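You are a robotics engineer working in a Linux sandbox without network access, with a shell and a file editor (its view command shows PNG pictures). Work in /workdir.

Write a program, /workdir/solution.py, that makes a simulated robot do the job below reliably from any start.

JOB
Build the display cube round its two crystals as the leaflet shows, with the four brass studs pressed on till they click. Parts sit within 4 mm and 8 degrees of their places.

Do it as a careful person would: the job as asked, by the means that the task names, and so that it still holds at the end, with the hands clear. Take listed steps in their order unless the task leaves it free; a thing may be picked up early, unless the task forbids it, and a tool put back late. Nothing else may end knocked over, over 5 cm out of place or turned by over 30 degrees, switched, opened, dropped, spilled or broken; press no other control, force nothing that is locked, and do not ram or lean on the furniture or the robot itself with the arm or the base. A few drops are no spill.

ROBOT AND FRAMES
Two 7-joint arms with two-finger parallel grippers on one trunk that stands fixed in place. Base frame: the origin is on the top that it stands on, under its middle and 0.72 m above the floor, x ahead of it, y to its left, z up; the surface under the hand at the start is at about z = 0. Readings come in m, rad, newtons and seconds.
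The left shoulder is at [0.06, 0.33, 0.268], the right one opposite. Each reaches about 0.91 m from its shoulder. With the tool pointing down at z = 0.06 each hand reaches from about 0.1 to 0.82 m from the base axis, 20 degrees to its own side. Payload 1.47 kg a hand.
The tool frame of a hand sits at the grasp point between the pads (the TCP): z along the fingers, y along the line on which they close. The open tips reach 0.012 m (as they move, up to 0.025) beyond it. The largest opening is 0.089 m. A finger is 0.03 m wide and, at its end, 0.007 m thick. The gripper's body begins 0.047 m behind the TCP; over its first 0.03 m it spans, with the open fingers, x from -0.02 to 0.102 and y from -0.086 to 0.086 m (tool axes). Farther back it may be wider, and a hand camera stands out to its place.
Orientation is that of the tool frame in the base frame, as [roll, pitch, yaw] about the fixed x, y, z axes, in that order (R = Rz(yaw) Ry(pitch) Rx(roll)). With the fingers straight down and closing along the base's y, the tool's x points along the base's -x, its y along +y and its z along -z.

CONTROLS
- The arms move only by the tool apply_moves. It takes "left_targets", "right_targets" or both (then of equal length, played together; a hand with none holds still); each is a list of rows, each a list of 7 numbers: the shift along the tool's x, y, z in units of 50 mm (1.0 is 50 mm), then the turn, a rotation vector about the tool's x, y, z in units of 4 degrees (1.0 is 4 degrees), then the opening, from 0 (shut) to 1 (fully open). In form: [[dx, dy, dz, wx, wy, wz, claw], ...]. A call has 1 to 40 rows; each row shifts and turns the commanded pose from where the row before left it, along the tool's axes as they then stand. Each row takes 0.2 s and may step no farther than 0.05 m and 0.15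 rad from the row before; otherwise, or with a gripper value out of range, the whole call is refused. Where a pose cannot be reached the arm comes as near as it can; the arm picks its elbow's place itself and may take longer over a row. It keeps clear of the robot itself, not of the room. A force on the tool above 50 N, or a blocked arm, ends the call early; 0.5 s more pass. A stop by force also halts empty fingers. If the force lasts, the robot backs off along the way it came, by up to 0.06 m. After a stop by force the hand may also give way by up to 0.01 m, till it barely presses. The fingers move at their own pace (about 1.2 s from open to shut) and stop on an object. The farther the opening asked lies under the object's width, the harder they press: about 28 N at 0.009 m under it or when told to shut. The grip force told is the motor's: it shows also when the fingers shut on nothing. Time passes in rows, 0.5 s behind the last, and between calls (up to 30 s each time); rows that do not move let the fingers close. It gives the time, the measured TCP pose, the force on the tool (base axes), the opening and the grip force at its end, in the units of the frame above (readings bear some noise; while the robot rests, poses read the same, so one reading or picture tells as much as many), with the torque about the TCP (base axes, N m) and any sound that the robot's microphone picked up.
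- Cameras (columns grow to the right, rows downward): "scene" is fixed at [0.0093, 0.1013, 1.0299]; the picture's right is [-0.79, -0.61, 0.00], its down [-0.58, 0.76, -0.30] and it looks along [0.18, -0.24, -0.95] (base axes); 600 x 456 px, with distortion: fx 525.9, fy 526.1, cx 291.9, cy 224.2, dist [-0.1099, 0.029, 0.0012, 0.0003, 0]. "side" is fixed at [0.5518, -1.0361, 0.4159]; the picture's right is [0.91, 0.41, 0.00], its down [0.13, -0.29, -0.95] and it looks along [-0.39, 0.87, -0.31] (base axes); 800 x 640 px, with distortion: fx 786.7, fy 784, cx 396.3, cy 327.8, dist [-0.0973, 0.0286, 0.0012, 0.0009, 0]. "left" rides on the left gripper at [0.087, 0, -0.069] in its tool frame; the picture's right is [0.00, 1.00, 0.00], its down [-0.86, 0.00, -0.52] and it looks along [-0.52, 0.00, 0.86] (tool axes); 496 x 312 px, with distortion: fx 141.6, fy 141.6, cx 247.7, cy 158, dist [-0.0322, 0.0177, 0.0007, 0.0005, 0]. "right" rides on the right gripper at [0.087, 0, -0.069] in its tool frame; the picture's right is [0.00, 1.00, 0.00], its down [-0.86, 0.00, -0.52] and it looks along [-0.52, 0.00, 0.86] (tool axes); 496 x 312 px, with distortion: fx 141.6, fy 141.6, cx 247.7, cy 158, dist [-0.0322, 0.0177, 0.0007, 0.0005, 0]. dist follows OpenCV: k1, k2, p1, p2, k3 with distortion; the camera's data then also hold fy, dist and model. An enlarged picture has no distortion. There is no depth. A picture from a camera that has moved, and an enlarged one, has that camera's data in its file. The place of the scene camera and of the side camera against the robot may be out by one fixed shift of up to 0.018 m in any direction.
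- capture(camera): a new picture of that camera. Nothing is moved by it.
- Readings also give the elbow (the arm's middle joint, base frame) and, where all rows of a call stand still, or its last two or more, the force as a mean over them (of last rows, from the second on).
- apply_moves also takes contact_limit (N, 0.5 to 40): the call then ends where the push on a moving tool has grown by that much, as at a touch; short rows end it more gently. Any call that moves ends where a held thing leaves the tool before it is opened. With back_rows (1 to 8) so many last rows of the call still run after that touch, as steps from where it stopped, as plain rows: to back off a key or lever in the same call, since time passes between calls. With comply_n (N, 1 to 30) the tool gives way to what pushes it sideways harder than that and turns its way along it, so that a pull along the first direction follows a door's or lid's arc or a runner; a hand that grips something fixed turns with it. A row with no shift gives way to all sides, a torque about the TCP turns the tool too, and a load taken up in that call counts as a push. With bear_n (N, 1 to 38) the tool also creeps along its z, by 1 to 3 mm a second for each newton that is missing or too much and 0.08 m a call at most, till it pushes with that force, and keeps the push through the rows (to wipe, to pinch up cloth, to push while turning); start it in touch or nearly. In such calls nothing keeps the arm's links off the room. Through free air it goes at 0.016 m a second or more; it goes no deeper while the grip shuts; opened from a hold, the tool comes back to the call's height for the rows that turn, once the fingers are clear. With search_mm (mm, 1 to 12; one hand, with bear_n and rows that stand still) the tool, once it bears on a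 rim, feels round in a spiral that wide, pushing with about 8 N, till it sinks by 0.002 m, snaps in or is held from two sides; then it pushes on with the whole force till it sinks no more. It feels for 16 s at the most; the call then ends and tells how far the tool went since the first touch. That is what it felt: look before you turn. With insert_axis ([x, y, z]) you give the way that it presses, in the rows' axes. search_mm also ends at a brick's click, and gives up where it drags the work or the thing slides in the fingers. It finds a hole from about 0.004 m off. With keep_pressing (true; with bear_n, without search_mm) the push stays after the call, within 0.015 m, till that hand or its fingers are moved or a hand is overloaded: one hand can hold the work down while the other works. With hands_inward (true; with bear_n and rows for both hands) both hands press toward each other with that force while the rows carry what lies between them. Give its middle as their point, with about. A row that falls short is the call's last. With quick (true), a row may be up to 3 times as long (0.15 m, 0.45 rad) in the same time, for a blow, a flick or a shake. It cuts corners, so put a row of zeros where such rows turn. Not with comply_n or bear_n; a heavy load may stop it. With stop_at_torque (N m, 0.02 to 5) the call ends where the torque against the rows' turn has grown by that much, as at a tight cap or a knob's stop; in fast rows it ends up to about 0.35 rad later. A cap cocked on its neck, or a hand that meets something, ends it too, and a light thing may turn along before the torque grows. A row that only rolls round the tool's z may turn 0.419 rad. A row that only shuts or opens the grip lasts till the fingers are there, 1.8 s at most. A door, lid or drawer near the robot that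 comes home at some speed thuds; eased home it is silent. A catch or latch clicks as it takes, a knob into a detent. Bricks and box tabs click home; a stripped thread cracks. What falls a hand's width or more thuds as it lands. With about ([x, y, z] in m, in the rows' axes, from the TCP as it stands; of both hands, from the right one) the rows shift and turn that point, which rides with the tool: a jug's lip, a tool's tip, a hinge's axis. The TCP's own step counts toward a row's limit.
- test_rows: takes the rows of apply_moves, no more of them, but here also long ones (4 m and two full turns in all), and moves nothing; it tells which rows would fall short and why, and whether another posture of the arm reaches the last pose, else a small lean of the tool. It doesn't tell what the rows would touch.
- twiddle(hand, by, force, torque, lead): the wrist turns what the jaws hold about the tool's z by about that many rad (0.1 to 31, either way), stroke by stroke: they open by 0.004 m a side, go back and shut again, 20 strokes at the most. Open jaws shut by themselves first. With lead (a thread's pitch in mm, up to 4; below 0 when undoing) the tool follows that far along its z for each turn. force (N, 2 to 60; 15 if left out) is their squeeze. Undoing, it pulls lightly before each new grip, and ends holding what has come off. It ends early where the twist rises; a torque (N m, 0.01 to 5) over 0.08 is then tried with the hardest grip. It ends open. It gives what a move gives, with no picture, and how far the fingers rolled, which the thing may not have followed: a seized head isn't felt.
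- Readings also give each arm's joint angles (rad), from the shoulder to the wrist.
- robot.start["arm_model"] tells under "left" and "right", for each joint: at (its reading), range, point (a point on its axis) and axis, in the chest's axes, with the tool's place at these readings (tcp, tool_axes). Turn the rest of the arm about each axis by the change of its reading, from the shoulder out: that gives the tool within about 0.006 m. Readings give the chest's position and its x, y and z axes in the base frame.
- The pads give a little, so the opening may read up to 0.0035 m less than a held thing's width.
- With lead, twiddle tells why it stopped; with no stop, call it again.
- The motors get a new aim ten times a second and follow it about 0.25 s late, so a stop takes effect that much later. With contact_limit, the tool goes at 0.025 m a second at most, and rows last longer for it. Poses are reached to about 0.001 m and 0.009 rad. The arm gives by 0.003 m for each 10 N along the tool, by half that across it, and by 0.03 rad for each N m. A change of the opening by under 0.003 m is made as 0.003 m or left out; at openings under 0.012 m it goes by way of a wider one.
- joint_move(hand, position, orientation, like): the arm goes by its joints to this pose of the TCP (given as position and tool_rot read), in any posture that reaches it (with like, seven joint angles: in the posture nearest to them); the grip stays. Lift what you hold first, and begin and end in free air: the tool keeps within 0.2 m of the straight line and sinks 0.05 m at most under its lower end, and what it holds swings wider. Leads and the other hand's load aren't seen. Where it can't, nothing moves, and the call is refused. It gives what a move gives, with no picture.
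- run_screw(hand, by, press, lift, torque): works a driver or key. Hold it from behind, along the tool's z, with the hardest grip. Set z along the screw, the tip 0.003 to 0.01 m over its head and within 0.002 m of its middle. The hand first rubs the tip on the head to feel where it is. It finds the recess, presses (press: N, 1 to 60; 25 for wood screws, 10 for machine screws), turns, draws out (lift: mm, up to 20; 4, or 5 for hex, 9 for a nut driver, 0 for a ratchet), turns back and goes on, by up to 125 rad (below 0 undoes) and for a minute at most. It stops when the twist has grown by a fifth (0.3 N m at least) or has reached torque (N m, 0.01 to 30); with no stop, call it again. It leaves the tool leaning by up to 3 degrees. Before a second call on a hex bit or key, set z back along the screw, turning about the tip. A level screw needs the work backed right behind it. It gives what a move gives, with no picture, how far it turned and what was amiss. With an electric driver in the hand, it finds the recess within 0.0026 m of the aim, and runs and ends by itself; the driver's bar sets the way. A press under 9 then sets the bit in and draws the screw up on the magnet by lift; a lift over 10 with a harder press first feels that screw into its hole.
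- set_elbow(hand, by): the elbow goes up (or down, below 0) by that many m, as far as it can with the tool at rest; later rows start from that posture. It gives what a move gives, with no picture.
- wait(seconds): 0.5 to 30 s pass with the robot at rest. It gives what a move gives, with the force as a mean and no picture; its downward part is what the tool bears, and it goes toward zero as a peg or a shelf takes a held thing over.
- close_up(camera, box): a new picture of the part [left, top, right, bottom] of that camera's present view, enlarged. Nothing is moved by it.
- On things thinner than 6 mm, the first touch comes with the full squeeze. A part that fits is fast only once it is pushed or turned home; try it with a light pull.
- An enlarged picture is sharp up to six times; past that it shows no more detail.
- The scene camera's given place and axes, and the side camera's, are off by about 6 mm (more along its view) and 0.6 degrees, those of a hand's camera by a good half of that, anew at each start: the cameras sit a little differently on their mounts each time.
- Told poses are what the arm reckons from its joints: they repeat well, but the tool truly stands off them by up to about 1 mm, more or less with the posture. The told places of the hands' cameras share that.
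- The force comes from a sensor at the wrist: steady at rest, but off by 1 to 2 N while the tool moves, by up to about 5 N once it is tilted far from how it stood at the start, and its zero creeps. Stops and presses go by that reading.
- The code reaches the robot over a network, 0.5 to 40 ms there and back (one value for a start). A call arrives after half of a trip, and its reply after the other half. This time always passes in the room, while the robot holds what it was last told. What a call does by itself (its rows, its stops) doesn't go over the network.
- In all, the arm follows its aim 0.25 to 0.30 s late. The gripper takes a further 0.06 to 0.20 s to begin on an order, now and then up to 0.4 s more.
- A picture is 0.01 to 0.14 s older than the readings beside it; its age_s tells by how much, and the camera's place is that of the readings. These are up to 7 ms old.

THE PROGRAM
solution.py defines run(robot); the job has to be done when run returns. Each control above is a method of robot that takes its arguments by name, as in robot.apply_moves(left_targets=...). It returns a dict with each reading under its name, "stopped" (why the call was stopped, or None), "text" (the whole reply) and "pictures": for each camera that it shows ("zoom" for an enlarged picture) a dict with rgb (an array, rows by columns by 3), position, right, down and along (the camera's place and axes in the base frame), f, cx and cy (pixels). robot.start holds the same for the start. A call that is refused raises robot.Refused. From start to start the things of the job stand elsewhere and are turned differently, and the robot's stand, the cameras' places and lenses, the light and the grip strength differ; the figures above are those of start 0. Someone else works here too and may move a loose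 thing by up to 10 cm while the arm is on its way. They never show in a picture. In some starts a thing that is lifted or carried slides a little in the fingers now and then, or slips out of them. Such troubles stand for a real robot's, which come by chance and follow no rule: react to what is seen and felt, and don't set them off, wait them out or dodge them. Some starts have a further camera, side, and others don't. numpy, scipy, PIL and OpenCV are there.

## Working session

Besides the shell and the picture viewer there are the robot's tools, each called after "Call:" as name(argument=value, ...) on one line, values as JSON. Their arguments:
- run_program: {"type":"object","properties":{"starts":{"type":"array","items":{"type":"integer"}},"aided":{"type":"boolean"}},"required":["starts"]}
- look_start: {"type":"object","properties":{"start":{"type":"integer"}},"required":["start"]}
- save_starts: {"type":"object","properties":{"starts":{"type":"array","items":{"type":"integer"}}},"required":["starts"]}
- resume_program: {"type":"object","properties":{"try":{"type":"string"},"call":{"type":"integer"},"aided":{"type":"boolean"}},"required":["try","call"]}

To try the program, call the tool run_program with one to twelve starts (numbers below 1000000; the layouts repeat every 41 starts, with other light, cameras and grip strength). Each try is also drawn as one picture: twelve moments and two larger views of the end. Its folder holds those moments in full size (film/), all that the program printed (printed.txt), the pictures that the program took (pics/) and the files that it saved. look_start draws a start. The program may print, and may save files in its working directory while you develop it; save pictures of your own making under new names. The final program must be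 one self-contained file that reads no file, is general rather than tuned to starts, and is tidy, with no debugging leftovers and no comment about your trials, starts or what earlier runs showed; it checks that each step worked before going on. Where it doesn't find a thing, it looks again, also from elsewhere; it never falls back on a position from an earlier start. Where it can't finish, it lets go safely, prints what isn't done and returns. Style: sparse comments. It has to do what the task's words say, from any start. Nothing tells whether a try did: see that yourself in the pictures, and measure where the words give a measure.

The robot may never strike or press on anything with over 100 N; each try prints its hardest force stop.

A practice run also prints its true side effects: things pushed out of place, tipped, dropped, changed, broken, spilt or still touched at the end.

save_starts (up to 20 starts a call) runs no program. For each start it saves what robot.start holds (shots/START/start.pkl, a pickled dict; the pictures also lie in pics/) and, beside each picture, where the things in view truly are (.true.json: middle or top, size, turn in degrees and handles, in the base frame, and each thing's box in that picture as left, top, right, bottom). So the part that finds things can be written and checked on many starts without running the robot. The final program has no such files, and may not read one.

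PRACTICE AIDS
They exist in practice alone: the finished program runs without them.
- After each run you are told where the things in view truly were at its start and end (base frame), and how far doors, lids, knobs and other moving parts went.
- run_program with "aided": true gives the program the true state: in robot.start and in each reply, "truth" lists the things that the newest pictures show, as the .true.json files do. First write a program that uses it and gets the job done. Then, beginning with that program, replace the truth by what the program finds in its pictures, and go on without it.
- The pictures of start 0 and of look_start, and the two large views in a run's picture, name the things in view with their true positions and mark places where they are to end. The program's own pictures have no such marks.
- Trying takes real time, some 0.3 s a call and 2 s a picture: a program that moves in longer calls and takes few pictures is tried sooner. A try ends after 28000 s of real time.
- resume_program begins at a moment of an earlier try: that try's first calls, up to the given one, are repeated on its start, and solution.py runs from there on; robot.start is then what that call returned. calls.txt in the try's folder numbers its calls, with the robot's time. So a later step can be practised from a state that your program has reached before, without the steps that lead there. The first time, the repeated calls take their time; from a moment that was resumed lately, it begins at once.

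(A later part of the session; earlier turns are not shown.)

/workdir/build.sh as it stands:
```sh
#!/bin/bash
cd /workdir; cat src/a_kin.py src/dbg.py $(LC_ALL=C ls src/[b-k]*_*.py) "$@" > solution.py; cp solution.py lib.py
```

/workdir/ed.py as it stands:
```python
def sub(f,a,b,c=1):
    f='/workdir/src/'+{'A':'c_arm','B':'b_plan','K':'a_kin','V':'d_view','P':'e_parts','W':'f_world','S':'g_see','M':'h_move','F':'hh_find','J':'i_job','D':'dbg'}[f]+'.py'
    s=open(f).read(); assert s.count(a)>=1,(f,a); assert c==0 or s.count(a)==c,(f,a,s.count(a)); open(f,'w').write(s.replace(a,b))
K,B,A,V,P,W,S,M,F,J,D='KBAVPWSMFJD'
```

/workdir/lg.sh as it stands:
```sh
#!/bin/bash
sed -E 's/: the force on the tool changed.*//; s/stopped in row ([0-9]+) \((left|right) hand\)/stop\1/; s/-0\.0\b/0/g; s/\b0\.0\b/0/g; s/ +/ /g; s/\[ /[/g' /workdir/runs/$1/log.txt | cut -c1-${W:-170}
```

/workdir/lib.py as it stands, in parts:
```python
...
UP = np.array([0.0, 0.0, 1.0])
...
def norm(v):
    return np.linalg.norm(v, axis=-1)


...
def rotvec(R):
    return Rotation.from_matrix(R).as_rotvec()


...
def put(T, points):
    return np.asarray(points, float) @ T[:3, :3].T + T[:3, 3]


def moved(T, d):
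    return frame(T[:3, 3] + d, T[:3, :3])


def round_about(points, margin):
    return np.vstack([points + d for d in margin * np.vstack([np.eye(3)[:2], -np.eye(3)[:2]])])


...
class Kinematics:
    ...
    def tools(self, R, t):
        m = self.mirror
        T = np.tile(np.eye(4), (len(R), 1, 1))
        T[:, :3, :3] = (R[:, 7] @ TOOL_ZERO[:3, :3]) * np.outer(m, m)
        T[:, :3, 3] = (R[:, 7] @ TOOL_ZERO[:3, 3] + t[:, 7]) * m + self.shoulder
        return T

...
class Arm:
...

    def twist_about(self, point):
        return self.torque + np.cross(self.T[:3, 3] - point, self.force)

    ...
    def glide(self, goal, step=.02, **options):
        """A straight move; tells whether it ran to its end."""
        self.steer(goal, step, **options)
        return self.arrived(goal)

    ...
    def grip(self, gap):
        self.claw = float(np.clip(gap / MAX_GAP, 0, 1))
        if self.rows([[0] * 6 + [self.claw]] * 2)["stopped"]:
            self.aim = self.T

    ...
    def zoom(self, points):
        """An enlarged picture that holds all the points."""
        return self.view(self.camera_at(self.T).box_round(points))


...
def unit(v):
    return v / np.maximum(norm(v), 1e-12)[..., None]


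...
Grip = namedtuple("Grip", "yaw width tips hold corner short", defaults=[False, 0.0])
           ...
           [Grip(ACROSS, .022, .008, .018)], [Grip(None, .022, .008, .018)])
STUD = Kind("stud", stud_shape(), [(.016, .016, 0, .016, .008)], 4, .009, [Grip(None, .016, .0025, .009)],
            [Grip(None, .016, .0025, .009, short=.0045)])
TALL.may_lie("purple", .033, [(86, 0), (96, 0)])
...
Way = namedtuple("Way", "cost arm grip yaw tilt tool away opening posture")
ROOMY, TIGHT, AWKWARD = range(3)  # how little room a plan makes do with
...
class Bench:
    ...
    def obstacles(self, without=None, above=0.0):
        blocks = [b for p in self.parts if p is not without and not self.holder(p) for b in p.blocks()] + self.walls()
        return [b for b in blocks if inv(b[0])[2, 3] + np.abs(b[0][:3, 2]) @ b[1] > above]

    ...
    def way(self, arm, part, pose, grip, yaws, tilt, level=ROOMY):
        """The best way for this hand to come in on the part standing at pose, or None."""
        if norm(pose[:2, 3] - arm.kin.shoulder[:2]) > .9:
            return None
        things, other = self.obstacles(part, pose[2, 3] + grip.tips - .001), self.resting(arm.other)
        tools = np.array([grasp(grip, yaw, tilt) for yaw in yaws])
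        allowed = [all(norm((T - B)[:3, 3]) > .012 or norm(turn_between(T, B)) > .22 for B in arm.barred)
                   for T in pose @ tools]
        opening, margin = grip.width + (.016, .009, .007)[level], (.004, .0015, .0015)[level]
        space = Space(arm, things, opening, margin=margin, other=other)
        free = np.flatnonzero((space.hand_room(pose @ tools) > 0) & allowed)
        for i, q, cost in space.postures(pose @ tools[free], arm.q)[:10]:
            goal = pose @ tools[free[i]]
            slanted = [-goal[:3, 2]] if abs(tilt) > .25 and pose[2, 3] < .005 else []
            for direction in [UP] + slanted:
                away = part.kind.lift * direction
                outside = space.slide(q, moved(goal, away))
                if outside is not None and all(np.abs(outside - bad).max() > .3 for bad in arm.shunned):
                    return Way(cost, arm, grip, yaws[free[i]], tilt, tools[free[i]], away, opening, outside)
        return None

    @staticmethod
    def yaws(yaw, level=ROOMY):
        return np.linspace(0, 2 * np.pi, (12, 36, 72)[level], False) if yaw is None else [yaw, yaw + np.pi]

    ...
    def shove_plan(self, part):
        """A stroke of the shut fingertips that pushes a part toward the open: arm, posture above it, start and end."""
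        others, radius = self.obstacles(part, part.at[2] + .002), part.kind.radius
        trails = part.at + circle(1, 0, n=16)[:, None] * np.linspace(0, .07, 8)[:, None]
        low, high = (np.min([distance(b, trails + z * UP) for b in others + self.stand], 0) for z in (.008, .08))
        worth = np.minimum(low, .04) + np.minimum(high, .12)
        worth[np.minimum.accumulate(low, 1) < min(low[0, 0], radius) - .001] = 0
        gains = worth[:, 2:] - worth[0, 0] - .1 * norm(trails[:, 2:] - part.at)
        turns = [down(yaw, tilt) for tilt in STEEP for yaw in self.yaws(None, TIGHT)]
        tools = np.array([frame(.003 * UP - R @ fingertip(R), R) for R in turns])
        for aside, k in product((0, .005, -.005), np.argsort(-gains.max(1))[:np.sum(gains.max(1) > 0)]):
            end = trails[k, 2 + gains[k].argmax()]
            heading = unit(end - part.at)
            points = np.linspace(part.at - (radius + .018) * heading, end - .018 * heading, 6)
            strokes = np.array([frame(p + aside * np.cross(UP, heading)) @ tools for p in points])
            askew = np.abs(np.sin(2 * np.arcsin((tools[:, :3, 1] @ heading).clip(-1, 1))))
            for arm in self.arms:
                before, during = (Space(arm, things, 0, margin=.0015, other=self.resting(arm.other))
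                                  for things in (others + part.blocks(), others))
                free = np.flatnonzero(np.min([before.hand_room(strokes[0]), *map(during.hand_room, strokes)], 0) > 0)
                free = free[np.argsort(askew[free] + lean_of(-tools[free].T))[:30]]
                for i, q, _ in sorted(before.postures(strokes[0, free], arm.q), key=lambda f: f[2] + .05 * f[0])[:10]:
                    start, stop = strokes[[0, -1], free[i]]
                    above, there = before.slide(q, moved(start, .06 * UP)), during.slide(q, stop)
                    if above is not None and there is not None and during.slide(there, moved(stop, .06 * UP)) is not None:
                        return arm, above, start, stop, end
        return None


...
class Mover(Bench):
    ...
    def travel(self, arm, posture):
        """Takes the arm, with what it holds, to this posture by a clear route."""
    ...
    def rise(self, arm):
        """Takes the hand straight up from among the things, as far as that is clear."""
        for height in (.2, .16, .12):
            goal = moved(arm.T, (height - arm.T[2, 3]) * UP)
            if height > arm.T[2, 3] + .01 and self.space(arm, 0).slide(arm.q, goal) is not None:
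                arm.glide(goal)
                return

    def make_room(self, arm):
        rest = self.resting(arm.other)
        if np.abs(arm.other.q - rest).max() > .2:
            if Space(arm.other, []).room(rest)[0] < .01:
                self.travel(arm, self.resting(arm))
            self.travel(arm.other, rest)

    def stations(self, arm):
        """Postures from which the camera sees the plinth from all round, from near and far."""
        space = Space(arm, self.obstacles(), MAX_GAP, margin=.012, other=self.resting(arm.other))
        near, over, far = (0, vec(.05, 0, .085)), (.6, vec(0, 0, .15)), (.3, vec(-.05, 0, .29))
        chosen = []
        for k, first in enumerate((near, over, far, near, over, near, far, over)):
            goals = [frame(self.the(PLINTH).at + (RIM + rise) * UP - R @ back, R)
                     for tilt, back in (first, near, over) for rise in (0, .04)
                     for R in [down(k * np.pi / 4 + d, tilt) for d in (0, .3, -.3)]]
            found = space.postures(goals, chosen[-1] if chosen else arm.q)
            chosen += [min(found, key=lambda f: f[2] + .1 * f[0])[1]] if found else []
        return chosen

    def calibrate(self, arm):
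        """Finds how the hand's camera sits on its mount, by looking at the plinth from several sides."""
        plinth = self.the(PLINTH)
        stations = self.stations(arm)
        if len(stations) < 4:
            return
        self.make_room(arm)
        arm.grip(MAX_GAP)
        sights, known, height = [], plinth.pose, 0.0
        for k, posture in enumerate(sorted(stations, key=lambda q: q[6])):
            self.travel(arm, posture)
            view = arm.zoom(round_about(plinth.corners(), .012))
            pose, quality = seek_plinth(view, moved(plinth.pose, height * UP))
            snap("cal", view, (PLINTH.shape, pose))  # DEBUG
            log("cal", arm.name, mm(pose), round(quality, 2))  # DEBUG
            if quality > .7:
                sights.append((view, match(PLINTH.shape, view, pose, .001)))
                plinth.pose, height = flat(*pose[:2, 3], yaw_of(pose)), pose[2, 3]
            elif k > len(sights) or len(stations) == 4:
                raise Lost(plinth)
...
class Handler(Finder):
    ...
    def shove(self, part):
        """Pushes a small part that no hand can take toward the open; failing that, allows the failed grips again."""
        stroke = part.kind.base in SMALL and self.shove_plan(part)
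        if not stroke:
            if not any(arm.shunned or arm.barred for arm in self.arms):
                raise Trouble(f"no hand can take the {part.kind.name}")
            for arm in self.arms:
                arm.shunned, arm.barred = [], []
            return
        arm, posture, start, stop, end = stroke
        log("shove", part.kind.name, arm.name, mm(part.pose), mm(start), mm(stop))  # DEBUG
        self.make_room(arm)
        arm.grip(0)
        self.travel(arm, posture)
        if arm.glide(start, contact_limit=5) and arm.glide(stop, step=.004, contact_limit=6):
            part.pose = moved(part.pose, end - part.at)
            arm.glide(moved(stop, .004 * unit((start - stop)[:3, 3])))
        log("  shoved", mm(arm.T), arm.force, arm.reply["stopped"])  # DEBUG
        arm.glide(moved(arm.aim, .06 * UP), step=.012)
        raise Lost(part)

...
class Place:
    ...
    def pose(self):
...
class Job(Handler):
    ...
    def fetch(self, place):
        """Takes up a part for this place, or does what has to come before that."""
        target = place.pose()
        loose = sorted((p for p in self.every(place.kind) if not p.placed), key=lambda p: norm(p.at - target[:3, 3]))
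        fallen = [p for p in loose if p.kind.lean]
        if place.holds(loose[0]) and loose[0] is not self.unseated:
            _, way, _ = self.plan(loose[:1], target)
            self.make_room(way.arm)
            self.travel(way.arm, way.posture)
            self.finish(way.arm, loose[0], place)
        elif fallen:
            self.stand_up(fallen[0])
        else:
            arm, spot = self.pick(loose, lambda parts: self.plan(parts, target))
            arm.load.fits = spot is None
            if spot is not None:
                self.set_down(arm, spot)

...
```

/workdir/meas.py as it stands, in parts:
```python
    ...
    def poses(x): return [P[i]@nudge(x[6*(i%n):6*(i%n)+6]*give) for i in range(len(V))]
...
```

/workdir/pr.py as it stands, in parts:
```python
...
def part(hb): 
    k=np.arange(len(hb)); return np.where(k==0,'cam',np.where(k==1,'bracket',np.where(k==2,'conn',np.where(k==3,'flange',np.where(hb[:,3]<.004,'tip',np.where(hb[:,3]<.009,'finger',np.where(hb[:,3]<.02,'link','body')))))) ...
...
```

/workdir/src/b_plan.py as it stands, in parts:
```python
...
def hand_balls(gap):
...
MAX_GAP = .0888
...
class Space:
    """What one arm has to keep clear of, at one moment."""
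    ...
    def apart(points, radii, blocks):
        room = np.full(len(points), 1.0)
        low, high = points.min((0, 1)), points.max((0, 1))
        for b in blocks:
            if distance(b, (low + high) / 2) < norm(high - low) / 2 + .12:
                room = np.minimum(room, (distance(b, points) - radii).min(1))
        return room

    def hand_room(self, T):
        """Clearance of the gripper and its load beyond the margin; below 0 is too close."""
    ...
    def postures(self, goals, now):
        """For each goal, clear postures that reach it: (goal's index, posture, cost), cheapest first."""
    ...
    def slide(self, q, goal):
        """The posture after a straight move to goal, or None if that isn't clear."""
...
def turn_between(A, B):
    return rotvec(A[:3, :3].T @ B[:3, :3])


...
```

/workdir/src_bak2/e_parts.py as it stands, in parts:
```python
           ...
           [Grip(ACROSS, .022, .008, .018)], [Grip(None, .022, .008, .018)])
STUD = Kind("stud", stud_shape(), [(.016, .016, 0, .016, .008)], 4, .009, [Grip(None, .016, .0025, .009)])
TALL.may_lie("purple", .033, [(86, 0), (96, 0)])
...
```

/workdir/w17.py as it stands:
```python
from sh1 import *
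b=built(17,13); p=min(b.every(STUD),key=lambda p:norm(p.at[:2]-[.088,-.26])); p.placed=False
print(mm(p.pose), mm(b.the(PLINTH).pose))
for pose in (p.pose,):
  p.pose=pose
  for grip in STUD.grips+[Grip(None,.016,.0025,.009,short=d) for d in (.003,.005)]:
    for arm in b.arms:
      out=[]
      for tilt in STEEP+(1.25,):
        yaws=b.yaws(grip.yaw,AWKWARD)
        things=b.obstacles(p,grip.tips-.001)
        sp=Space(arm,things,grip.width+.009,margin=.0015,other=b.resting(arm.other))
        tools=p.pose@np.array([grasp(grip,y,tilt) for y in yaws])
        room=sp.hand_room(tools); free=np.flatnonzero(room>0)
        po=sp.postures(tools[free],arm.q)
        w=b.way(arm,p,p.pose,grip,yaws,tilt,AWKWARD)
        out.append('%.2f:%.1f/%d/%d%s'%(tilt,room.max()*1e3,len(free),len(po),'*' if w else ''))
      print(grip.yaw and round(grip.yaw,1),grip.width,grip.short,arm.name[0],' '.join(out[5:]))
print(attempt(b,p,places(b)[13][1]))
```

```bash
cd /workdir && python3 - <<'EOF'
from ed import *
sub(P,'''4, .009, [Grip(None, .016, .0025, .009)],
            [Grip(None, .016, .0025, .009, short=.0045)])''','''4, .009, [Grip(None, .016, .0025, .009)])''')
sub(W,'''        allowed = [all(norm((T - B)[:3, 3]) > .012 or norm(turn_between(T, B)) > .22 for B in arm.barred)
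                   for T in pose @ tools]
        opening, margin = grip.width + (.016, .009, .007)[level], (.004, .0015, .0015)[level]
        space = Space(arm, things, opening, margin=margin, other=other)
        free = np.flatnonzero((space.hand_room(pose @ tools) > 0) & allowed)
        for i, q, cost in space.postures(pose @ tools[free], arm.q)[:10]:
            goal = pose @ tools[free[i]]
            slanted = [-goal[:3, 2]] if abs(tilt) > .25 and pose[2, 3] < .005 else []
            for direction in [UP] + slanted:
                away = part.kind.lift * direction
                outside = space.slide(q, moved(goal, away))
                if outside is not None and all(np.abs(outside - bad).max() > .3 for bad in arm.shunned):
                    return Way(cost, arm, grip, yaws[free[i]], tilt, tools[free[i]], away, opening, outside)
        return None
''','''        allowed = arm.allows(pose @ tools)
        for slack in ([.016], [.009], [.007] + [.046] * (part.kind is STUD))[level]:
            opening = grip.width + slack
            space = Space(arm, things, opening, margin=.004 if level == ROOMY else .0015, other=other)
            if slack > .02:  # fingers that come in wide may shut a little way into a guarded zone
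                for gap in (grip.width, grip.width + slack / 2):
                    shut = Space(arm, things, gap, margin=0)
                    shut.guard = arm.guard - [0, 0, 0, .006]
                    allowed &= shut.hand_room(pose @ tools) > 0
            free = np.flatnonzero((space.hand_room(pose @ tools) > 0) & allowed)
            for i, q, cost in space.postures(pose @ tools[free], arm.q)[:10]:
                goal = pose @ tools[free[i]]
                slanted = [-goal[:3, 2]] if abs(tilt) > .25 and pose[2, 3] < .005 else []
                for direction in [UP] + slanted:
                    away = part.kind.lift * direction
                    outside = space.slide(q, moved(goal, away))
                    if outside is not None and all(np.abs(outside - bad).max() > .3 for bad in arm.shunned):
                        return Way(cost, arm, grip, yaws[free[i]], tilt, tools[free[i]], away, opening, outside)
        return None
''')
sub(W,'''                free = np.flatnonzero(np.min([before.hand_room(strokes[0]), *map(during.hand_room, strokes)], 0) > 0)
''','''                room = np.min([before.hand_room(strokes[0]), *map(during.hand_room, strokes)], 0)
                free = np.flatnonzero((room > 0) & arm.allows(strokes[0]))
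''')
sub(A,'''    def twist_about(self''','''    def allows(self, poses):
        """Which of these poses of the tool are unlike the ones that have failed."""
        allowed = np.ones(len(poses), bool)
        for T in self.barred:
            allowed &= (norm((poses - T)[:, :3, 3]) > .012) | (norm(rotvec(poses[:, :3, :3] @ T[:3, :3].T)) > .22)
        return allowed

    def twist_about(self''')
sub(M,'''    def stations(self, arm):''','''    def send(self, arm, posture, gap=MAX_GAP):
        """Takes an empty hand to a posture; first its fingers are set, where nothing is in their way."""
        self.make_room(arm)
        swept = np.vstack([hand_balls(g) for g in np.linspace(arm.gap, gap, 7)])
        if Space.apart(put(arm.T, swept[None, :, :3]), swept[:, 3], self.obstacles())[0] < .004:
            self.rise(arm)
        if abs(gap - arm.claw * MAX_GAP) > .0005:
            arm.grip(gap)
        self.travel(arm, posture)

    def stations(self, arm):''')
sub(M,'''        self.make_room(arm)
        arm.grip(MAX_GAP)
        sights,''','''        sights,''')
sub(M,'''            self.travel(arm, posture)
            view = arm.zoom(round_about(plinth''','''            self.send(arm, posture)
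            view = arm.zoom(round_about(plinth''')
sub(F,'''                self.make_room(arm)
                arm.grip(MAX_GAP)
                self.travel(arm, min(found, key=lambda f: f[0])[1])''','''                self.send(arm, min(found, key=lambda f: f[0])[1])''')
sub(J,'''            self.make_room(arm)
            arm.grip(way.opening)
            self.travel(arm, way.posture)
''','''            self.send(arm, way.posture, way.opening)
''')
sub(J,'''        self.make_room(arm)
        arm.grip(0)
        self.travel(arm, posture)
''','''        self.send(arm, posture, 0)
''')
sub(J,'''            arm.glide(moved(stop, .004 * unit((start - stop)[:3, 3])))
''','''            arm.glide(moved(stop, .004 * unit((start - stop)[:3, 3])))
        arm.barred.append(start)
''')
sub(J,'''        arm.grip(MAX_GAP)
        self.travel(arm, min(found, key=lambda f: f[2] + .05 * f[0])[1])''','''        self.send(arm, min(found, key=lambda f: f[2] + .05 * f[0])[1])''')
sub(J,'''            self.make_room(way.arm)
            self.travel(way.arm, way.posture)
''','''            self.send(way.arm, way.posture, way.opening)
''')
EOF
./build.sh; python3 w17.py | tail -1; python3 off2.py 17 35 21 24;  W=170 ./lg.sh 030_start14 | grep -A42 "DROPPED side" | grep -v bear | cut -c1-140
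```

```text
['OK 1s']
17 [8, 8] mingap 62 <sR0.95> tL sL mL sR sR-0.25 cL cL cL c*L-0.35 tR sR sL sL sL 19s
35 [8, 8] mingap 72 tL sL mL sR sR cL-0.2 c*R-0.2 c*R-0.65 c*!pR0.8 tL sL sL sL-0.2 sL-0.2 21s
21 [7, 7] mingap 124 tL sL mL sL sR cL-0.2 cL cR-0.2 c*R-0.65 tR-0.2 sL-0.2 sR s*R0.8 s*!R0.95 16s
24 [6, 5] mingap 84 tR sR0.2 m!L-0.65 sL0.5 sL0.5 cR cR cR-0.2 c*!R-0.2 tR-0.2 sL-0.2 sR sR-0.2 sL1.1 24s
 DROPPED side pane [239.0 314.8 171.3 | -179.9 0.1 -10.4] stop7: the held thing left the tool; the commanded pose is now the measured one
LOST the side pane is not where it was
 TRUTH side pane [((0.236, 0.312, 0.064), 6), ((0.25, 0.396, 0.065), 0)]
outlook right [347.3 52.9 382.4 | -164.9 0.3 89.5] 5 19 408.5
pick side pane 0 right 0 0.005 0.016 [] 408.5
 sight side pane [234.4 306.0 10.0 | 0 -0.6 -97.0] off [11.3 0.1 0 | 0 -0.6 3.1] 0.44 0.53 TRUE[-5.6 0.9 -0.4] t6
pick side pane 0 right -0.25 0.005 0.016 [] 417.7
 sight side pane [234.2 304.6 10.0 | 0 -1.0 -99.8] off [1.4 0 0 | 0 -0.4 -2.8] 0.52 0.62 TRUE[-6.7 0.6 -0.4] t6
 gap 0.0053 [-0.2 1.7 1. ] [-0.5 -0.9 -0.7 | 0.2 0 -0.2] None
 grip [0.7 0 0 | 0 0 0] 0.73 TRUE[-1.2 0.5 0.5] t0
 lifted 0.0048 [-0.8 -0.2 -0.1] None
 measure plinth [0.6 -0.1 0 | 0 0 -0.1] 0.9 TRUE[-0.8 -0.3 0. ] t0
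 load 0 0.87 0.0048 TRUE[-0.5 1. -0.3] t0
 foot [0 0.5 0 | 0 0 0] 0.97 TRUE[-0.5 -0.2 0. ] t0
 measure plinth [-0.2 0.2 0 | 0 0 0] 0.92 TRUE[-0.6 -0.5 0. ] t0
 at [0 -0.1 -0.1 | -0.1 -0.2 -0.1] [-0.3 -0.3 6.2] 0.0048
 measure side pane [-78.4 -0.2 18.0 | -0.3 0.2 0.1] 0.84 TRUE[-0.3 -0. 0.5] t0
 measure plinth [0.2 -0.4 0 | 0 0 -0.1] 0.86 TRUE[-0.8 -0.1 0. ] t0
 inspect [0 0.2 0 | 0 0 0.1] 0.6 TRUE[-0.7 0.2 0.5] t0 [0 0.3 0.4 | 0.1 0 0] 0.65
pick side pane 0 left 0.5 0.005 0.016 [] 468.9
 sight side pane [248.3 385.5 10.0 | 0 0.1 -104.4] off [10.6 0 0 | 0 0.1 -4.4] 0.33 0.19 TRUE[1.2 1. 0.5] t0
LOST the side pane is not where it was
 TRUTH side pane [((0.249, 0.384, 0.065), 0), ((0.286, 0.156, 0.073), 0)]
outlook right [266.6 8.1 383.1 | -164.8 0.3 89.7] 5 8 492.0
pick side pane 0 left 0.5 0.005 0.016 [] 492.0
 sight side pane [248.4 383.4 10.0 | 0 0.4 -99.4] off [0.2 0 0 | 0 0.4 0.7] 0.8 0.94 TRUE[-1.1 0.5 0.5] t0
 gap 0.0048 [-0.5 0.6 -0.2] [0.3 0.1 0.4 | 0.1 0.2 0.2] None
 grip [0.3 0 0 | 0 0 0] 0.81 TRUE[-0.5 0.7 0.5] t0
 lifted 0.0048 [-0.6 0.3 -0.7] None
 measure plinth [-0.5 0.2 0 | 0 0 0.2] 0.6 TRUE[-0.3 -0.3 0. ] t0
 load 0 0.85 0.0048 TRUE[-0.1 -0.7 -4.9] t1
 foot [-1.0 0.9 0 | 0 0 0] 0.76 TRUE[0.1 -2. -4.9] t2
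 measure plinth [0 0.4 0 | 0 0 0.1] 0.85 TRUE[-0.3 -0.7 0. ] t0
```

```bash
cd /workdir && ls && wc -l src/*.py && cat build.sh && cat src/dbg.py
```

```text
big.py
big2.py
build.sh
carve.pkl
dev.py
ed.py
ev.sh
ex.py
ex2.py
ex3.py
fb.py
fr.py
hp.py
ld.py
ld2.py
lg.sh
lib.py
mc.py
mc1.txt
meas.py
mos.py
o_base.txt
o_even.txt
o_new.txt
o_odd.txt
off.py
off2.py
pics
pr.py
pr2.py
pr3.py
pr4.py
pr5.py
rf.py
rf2.py
rk.py
runs
sh1.py
sh2.py
shots
slides.py
sm.py
sm2.py
solution.py
src
src_bak1
src_bak2
start0
v1.py
w11.py
w17.py
w17b.py
w35.py
why.py
   200 src/a_kin.py
   236 src/b_plan.py
   163 src/c_arm.py
   276 src/d_view.py
    45 src/dbg.py
   171 src/e_parts.py
   222 src/f_world.py
   179 src/g_see.py
   110 src/h_move.py
   296 src/hh_find.py
   493 src/i_job.py
    33 src/old_stub.py
    49 src/t1.py
    18 src/t2.py
    44 src/t3.py
    21 src/t4.py
     7 src/t5.py
    16 src/t6.py
    29 src/t7.py
    29 src/t8.py
    34 src/t9.py
    25 src/thead.py
  2696 total
#!/bin/bash
cd /workdir; cat src/a_kin.py src/dbg.py $(LC_ALL=C ls src/[b-k]*_*.py) "$@" > solution.py; cp solution.py lib.py

np.set_printoptions(precision=4,suppress=True,linewidth=170)  # DEBUG
def log(*a):  # DEBUG
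    with open('log.txt','a') as f: print(*a,file=f)  # DEBUG
TRUTH=[[]]  # DEBUG
class Spy:  # DEBUG
    def __init__(s,robot): s.robot=robot; s.note(robot.start)  # DEBUG
    def note(s,r):  # DEBUG
        th=r.get('truth',[]); th=[t for v in th.values() for t in v] if isinstance(th,dict) else th  # DEBUG
        TRUTH[0]=th+[dict(o,old=1) for o in TRUTH[0] if not any(t['name']==o['name'] and norm(vec(*t['centre'])-o['centre'])<.012 for t in th)][:40]; return r  # DEBUG
    def __getattr__(s,n): return getattr(s.robot,n)  # DEBUG
    def close_up(s,**k): return s.note(s.robot.close_up(**k))  # DEBUG
    def capture(s,**k): return s.note(s.robot.capture(**k))  # DEBUG
def tell(robot,name):  # DEBUG
    th=[t for c in ('scene','left','right') for t in robot.capture(camera=c).get('truth',[]) if t['name']==TN.get(name,name)]  # DEBUG
    log('  TRUTH',name,sorted({(tuple(t['centre']),t['tilt']) for t in th}))  # DEBUG
TN={'plinth':'cube plinth','mirror':'mirror pane','clip':'chrome clip','stud':'brass stud','rack':'pane holder'}  # DEBUG
def terr(kind,pose):  # DEBUG
    c=put(pose,[0,0,kind.height/2 if kind.name!='plinth' else .02]); T=[t for t in TRUTH[0] if t['name']==TN.get(kind.name,kind.name)]  # DEBUG
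    if not T: return ''  # DEBUG
    t=min(T,key=lambda t:norm(t['centre']-c)); return '%s%s t%d'%('OLD' if 'old' in t else 'TRUE',np.round((t['centre']-c)@pose[:3,:3]*1e3,1),t['tilt'])  # DEBUG
def mm(T): return '[%.1f %.1f %.1f | %.1f %.1f %.1f]'%(*(T[:3,3]*1e3),*np.degrees(Rotation.from_matrix(T[:3,:3]).as_euler('xyz')))  # DEBUG
SNAP=[0]  # DEBUG
MISHAP={'tall crystal':(.7,.4),'squat crystal':(.7,.4),'clip':(.45,.55),'top pane':(.5,.4),'stud':(.25,.5)}  # DEBUG
DOOM=[None,None]  # DEBUG
def doom(robot,place):  # DEBUG
    DOOM[1]=DOOM[1] or np.random.default_rng(int(robot.start['pictures']['scene']['rgb'].sum())+len(MISHAP)); r=DOOM[1].uniform(size=3); p,lift=MISHAP.get(place.kind.name,(0,0))  # DEBUG
    DOOM[0]=None if r[0]>p else 0 if r[1]<lift else .15+.85*r[2]  # DEBUG
def mishap(job,arm,path):  # DEBUG
    if arm.load and DOOM[0] is not None and (DOOM[0]==0)==(path is None):  # DEBUG
        f,DOOM[0]=DOOM[0],None  # DEBUG
        if path: u=f*(len(path)-1); k=int(u); arm.swing(path[:k+1]+[path[k]+(u-k)*(path[k+1]-path[k])],job.space(arm,.006))  # DEBUG
        else: arm.glide(moved(arm.aim,.025*UP*(not arm.load.part.kind.upright_pane)))  # DEBUG
        log('INJECT',round(f,2)); arm.grip(arm.gap+.006); arm.grip(0); job.confirm_hold(arm)  # DEBUG
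def snap(name,view,*items):  # DEBUG
    import pickle  # DEBUG
    im=view.rgb[...,::-1].copy()  # DEBUG
    for shape,pose in items:  # DEBUG
        for p in shape.shown(view,pose)[1]: cv2.circle(im,tuple(int(x) for x in p*16),10,(0,0,255),-1,cv2.LINE_AA,4)  # DEBUG
    SNAP[0]+=1; cv2.putText(im,'%d %s'%(SNAP[0],name),(4,14),0,.5,(0,255,255),1); cv2.imwrite('s%03d_%s.jpg'%(SNAP[0],name.replace(' ','_')),im)  # DEBUG
    d={k:v for k,v in view.__dict__.items() if k not in('cache','arm')}; d['mount']=view.arm.mount.copy() if view.arm else None; d['hand']=view.arm.name if view.arm else None; d['poses']=[p for _,p in items]  # DEBUG
    pickle.dump(d,open('s%03d.pkl'%SNAP[0],'wb'))  # DEBUG
def keep(name,looks):  # DEBUG
    import pickle  # DEBUG
    pickle.dump([({k:v for k,v in l.view.__dict__.items() if k not in('cache','arm')},l.view.arm and l.view.arm.name,l.table) for l in looks],open(name+'.pkl','wb'))  # DEBUG
```

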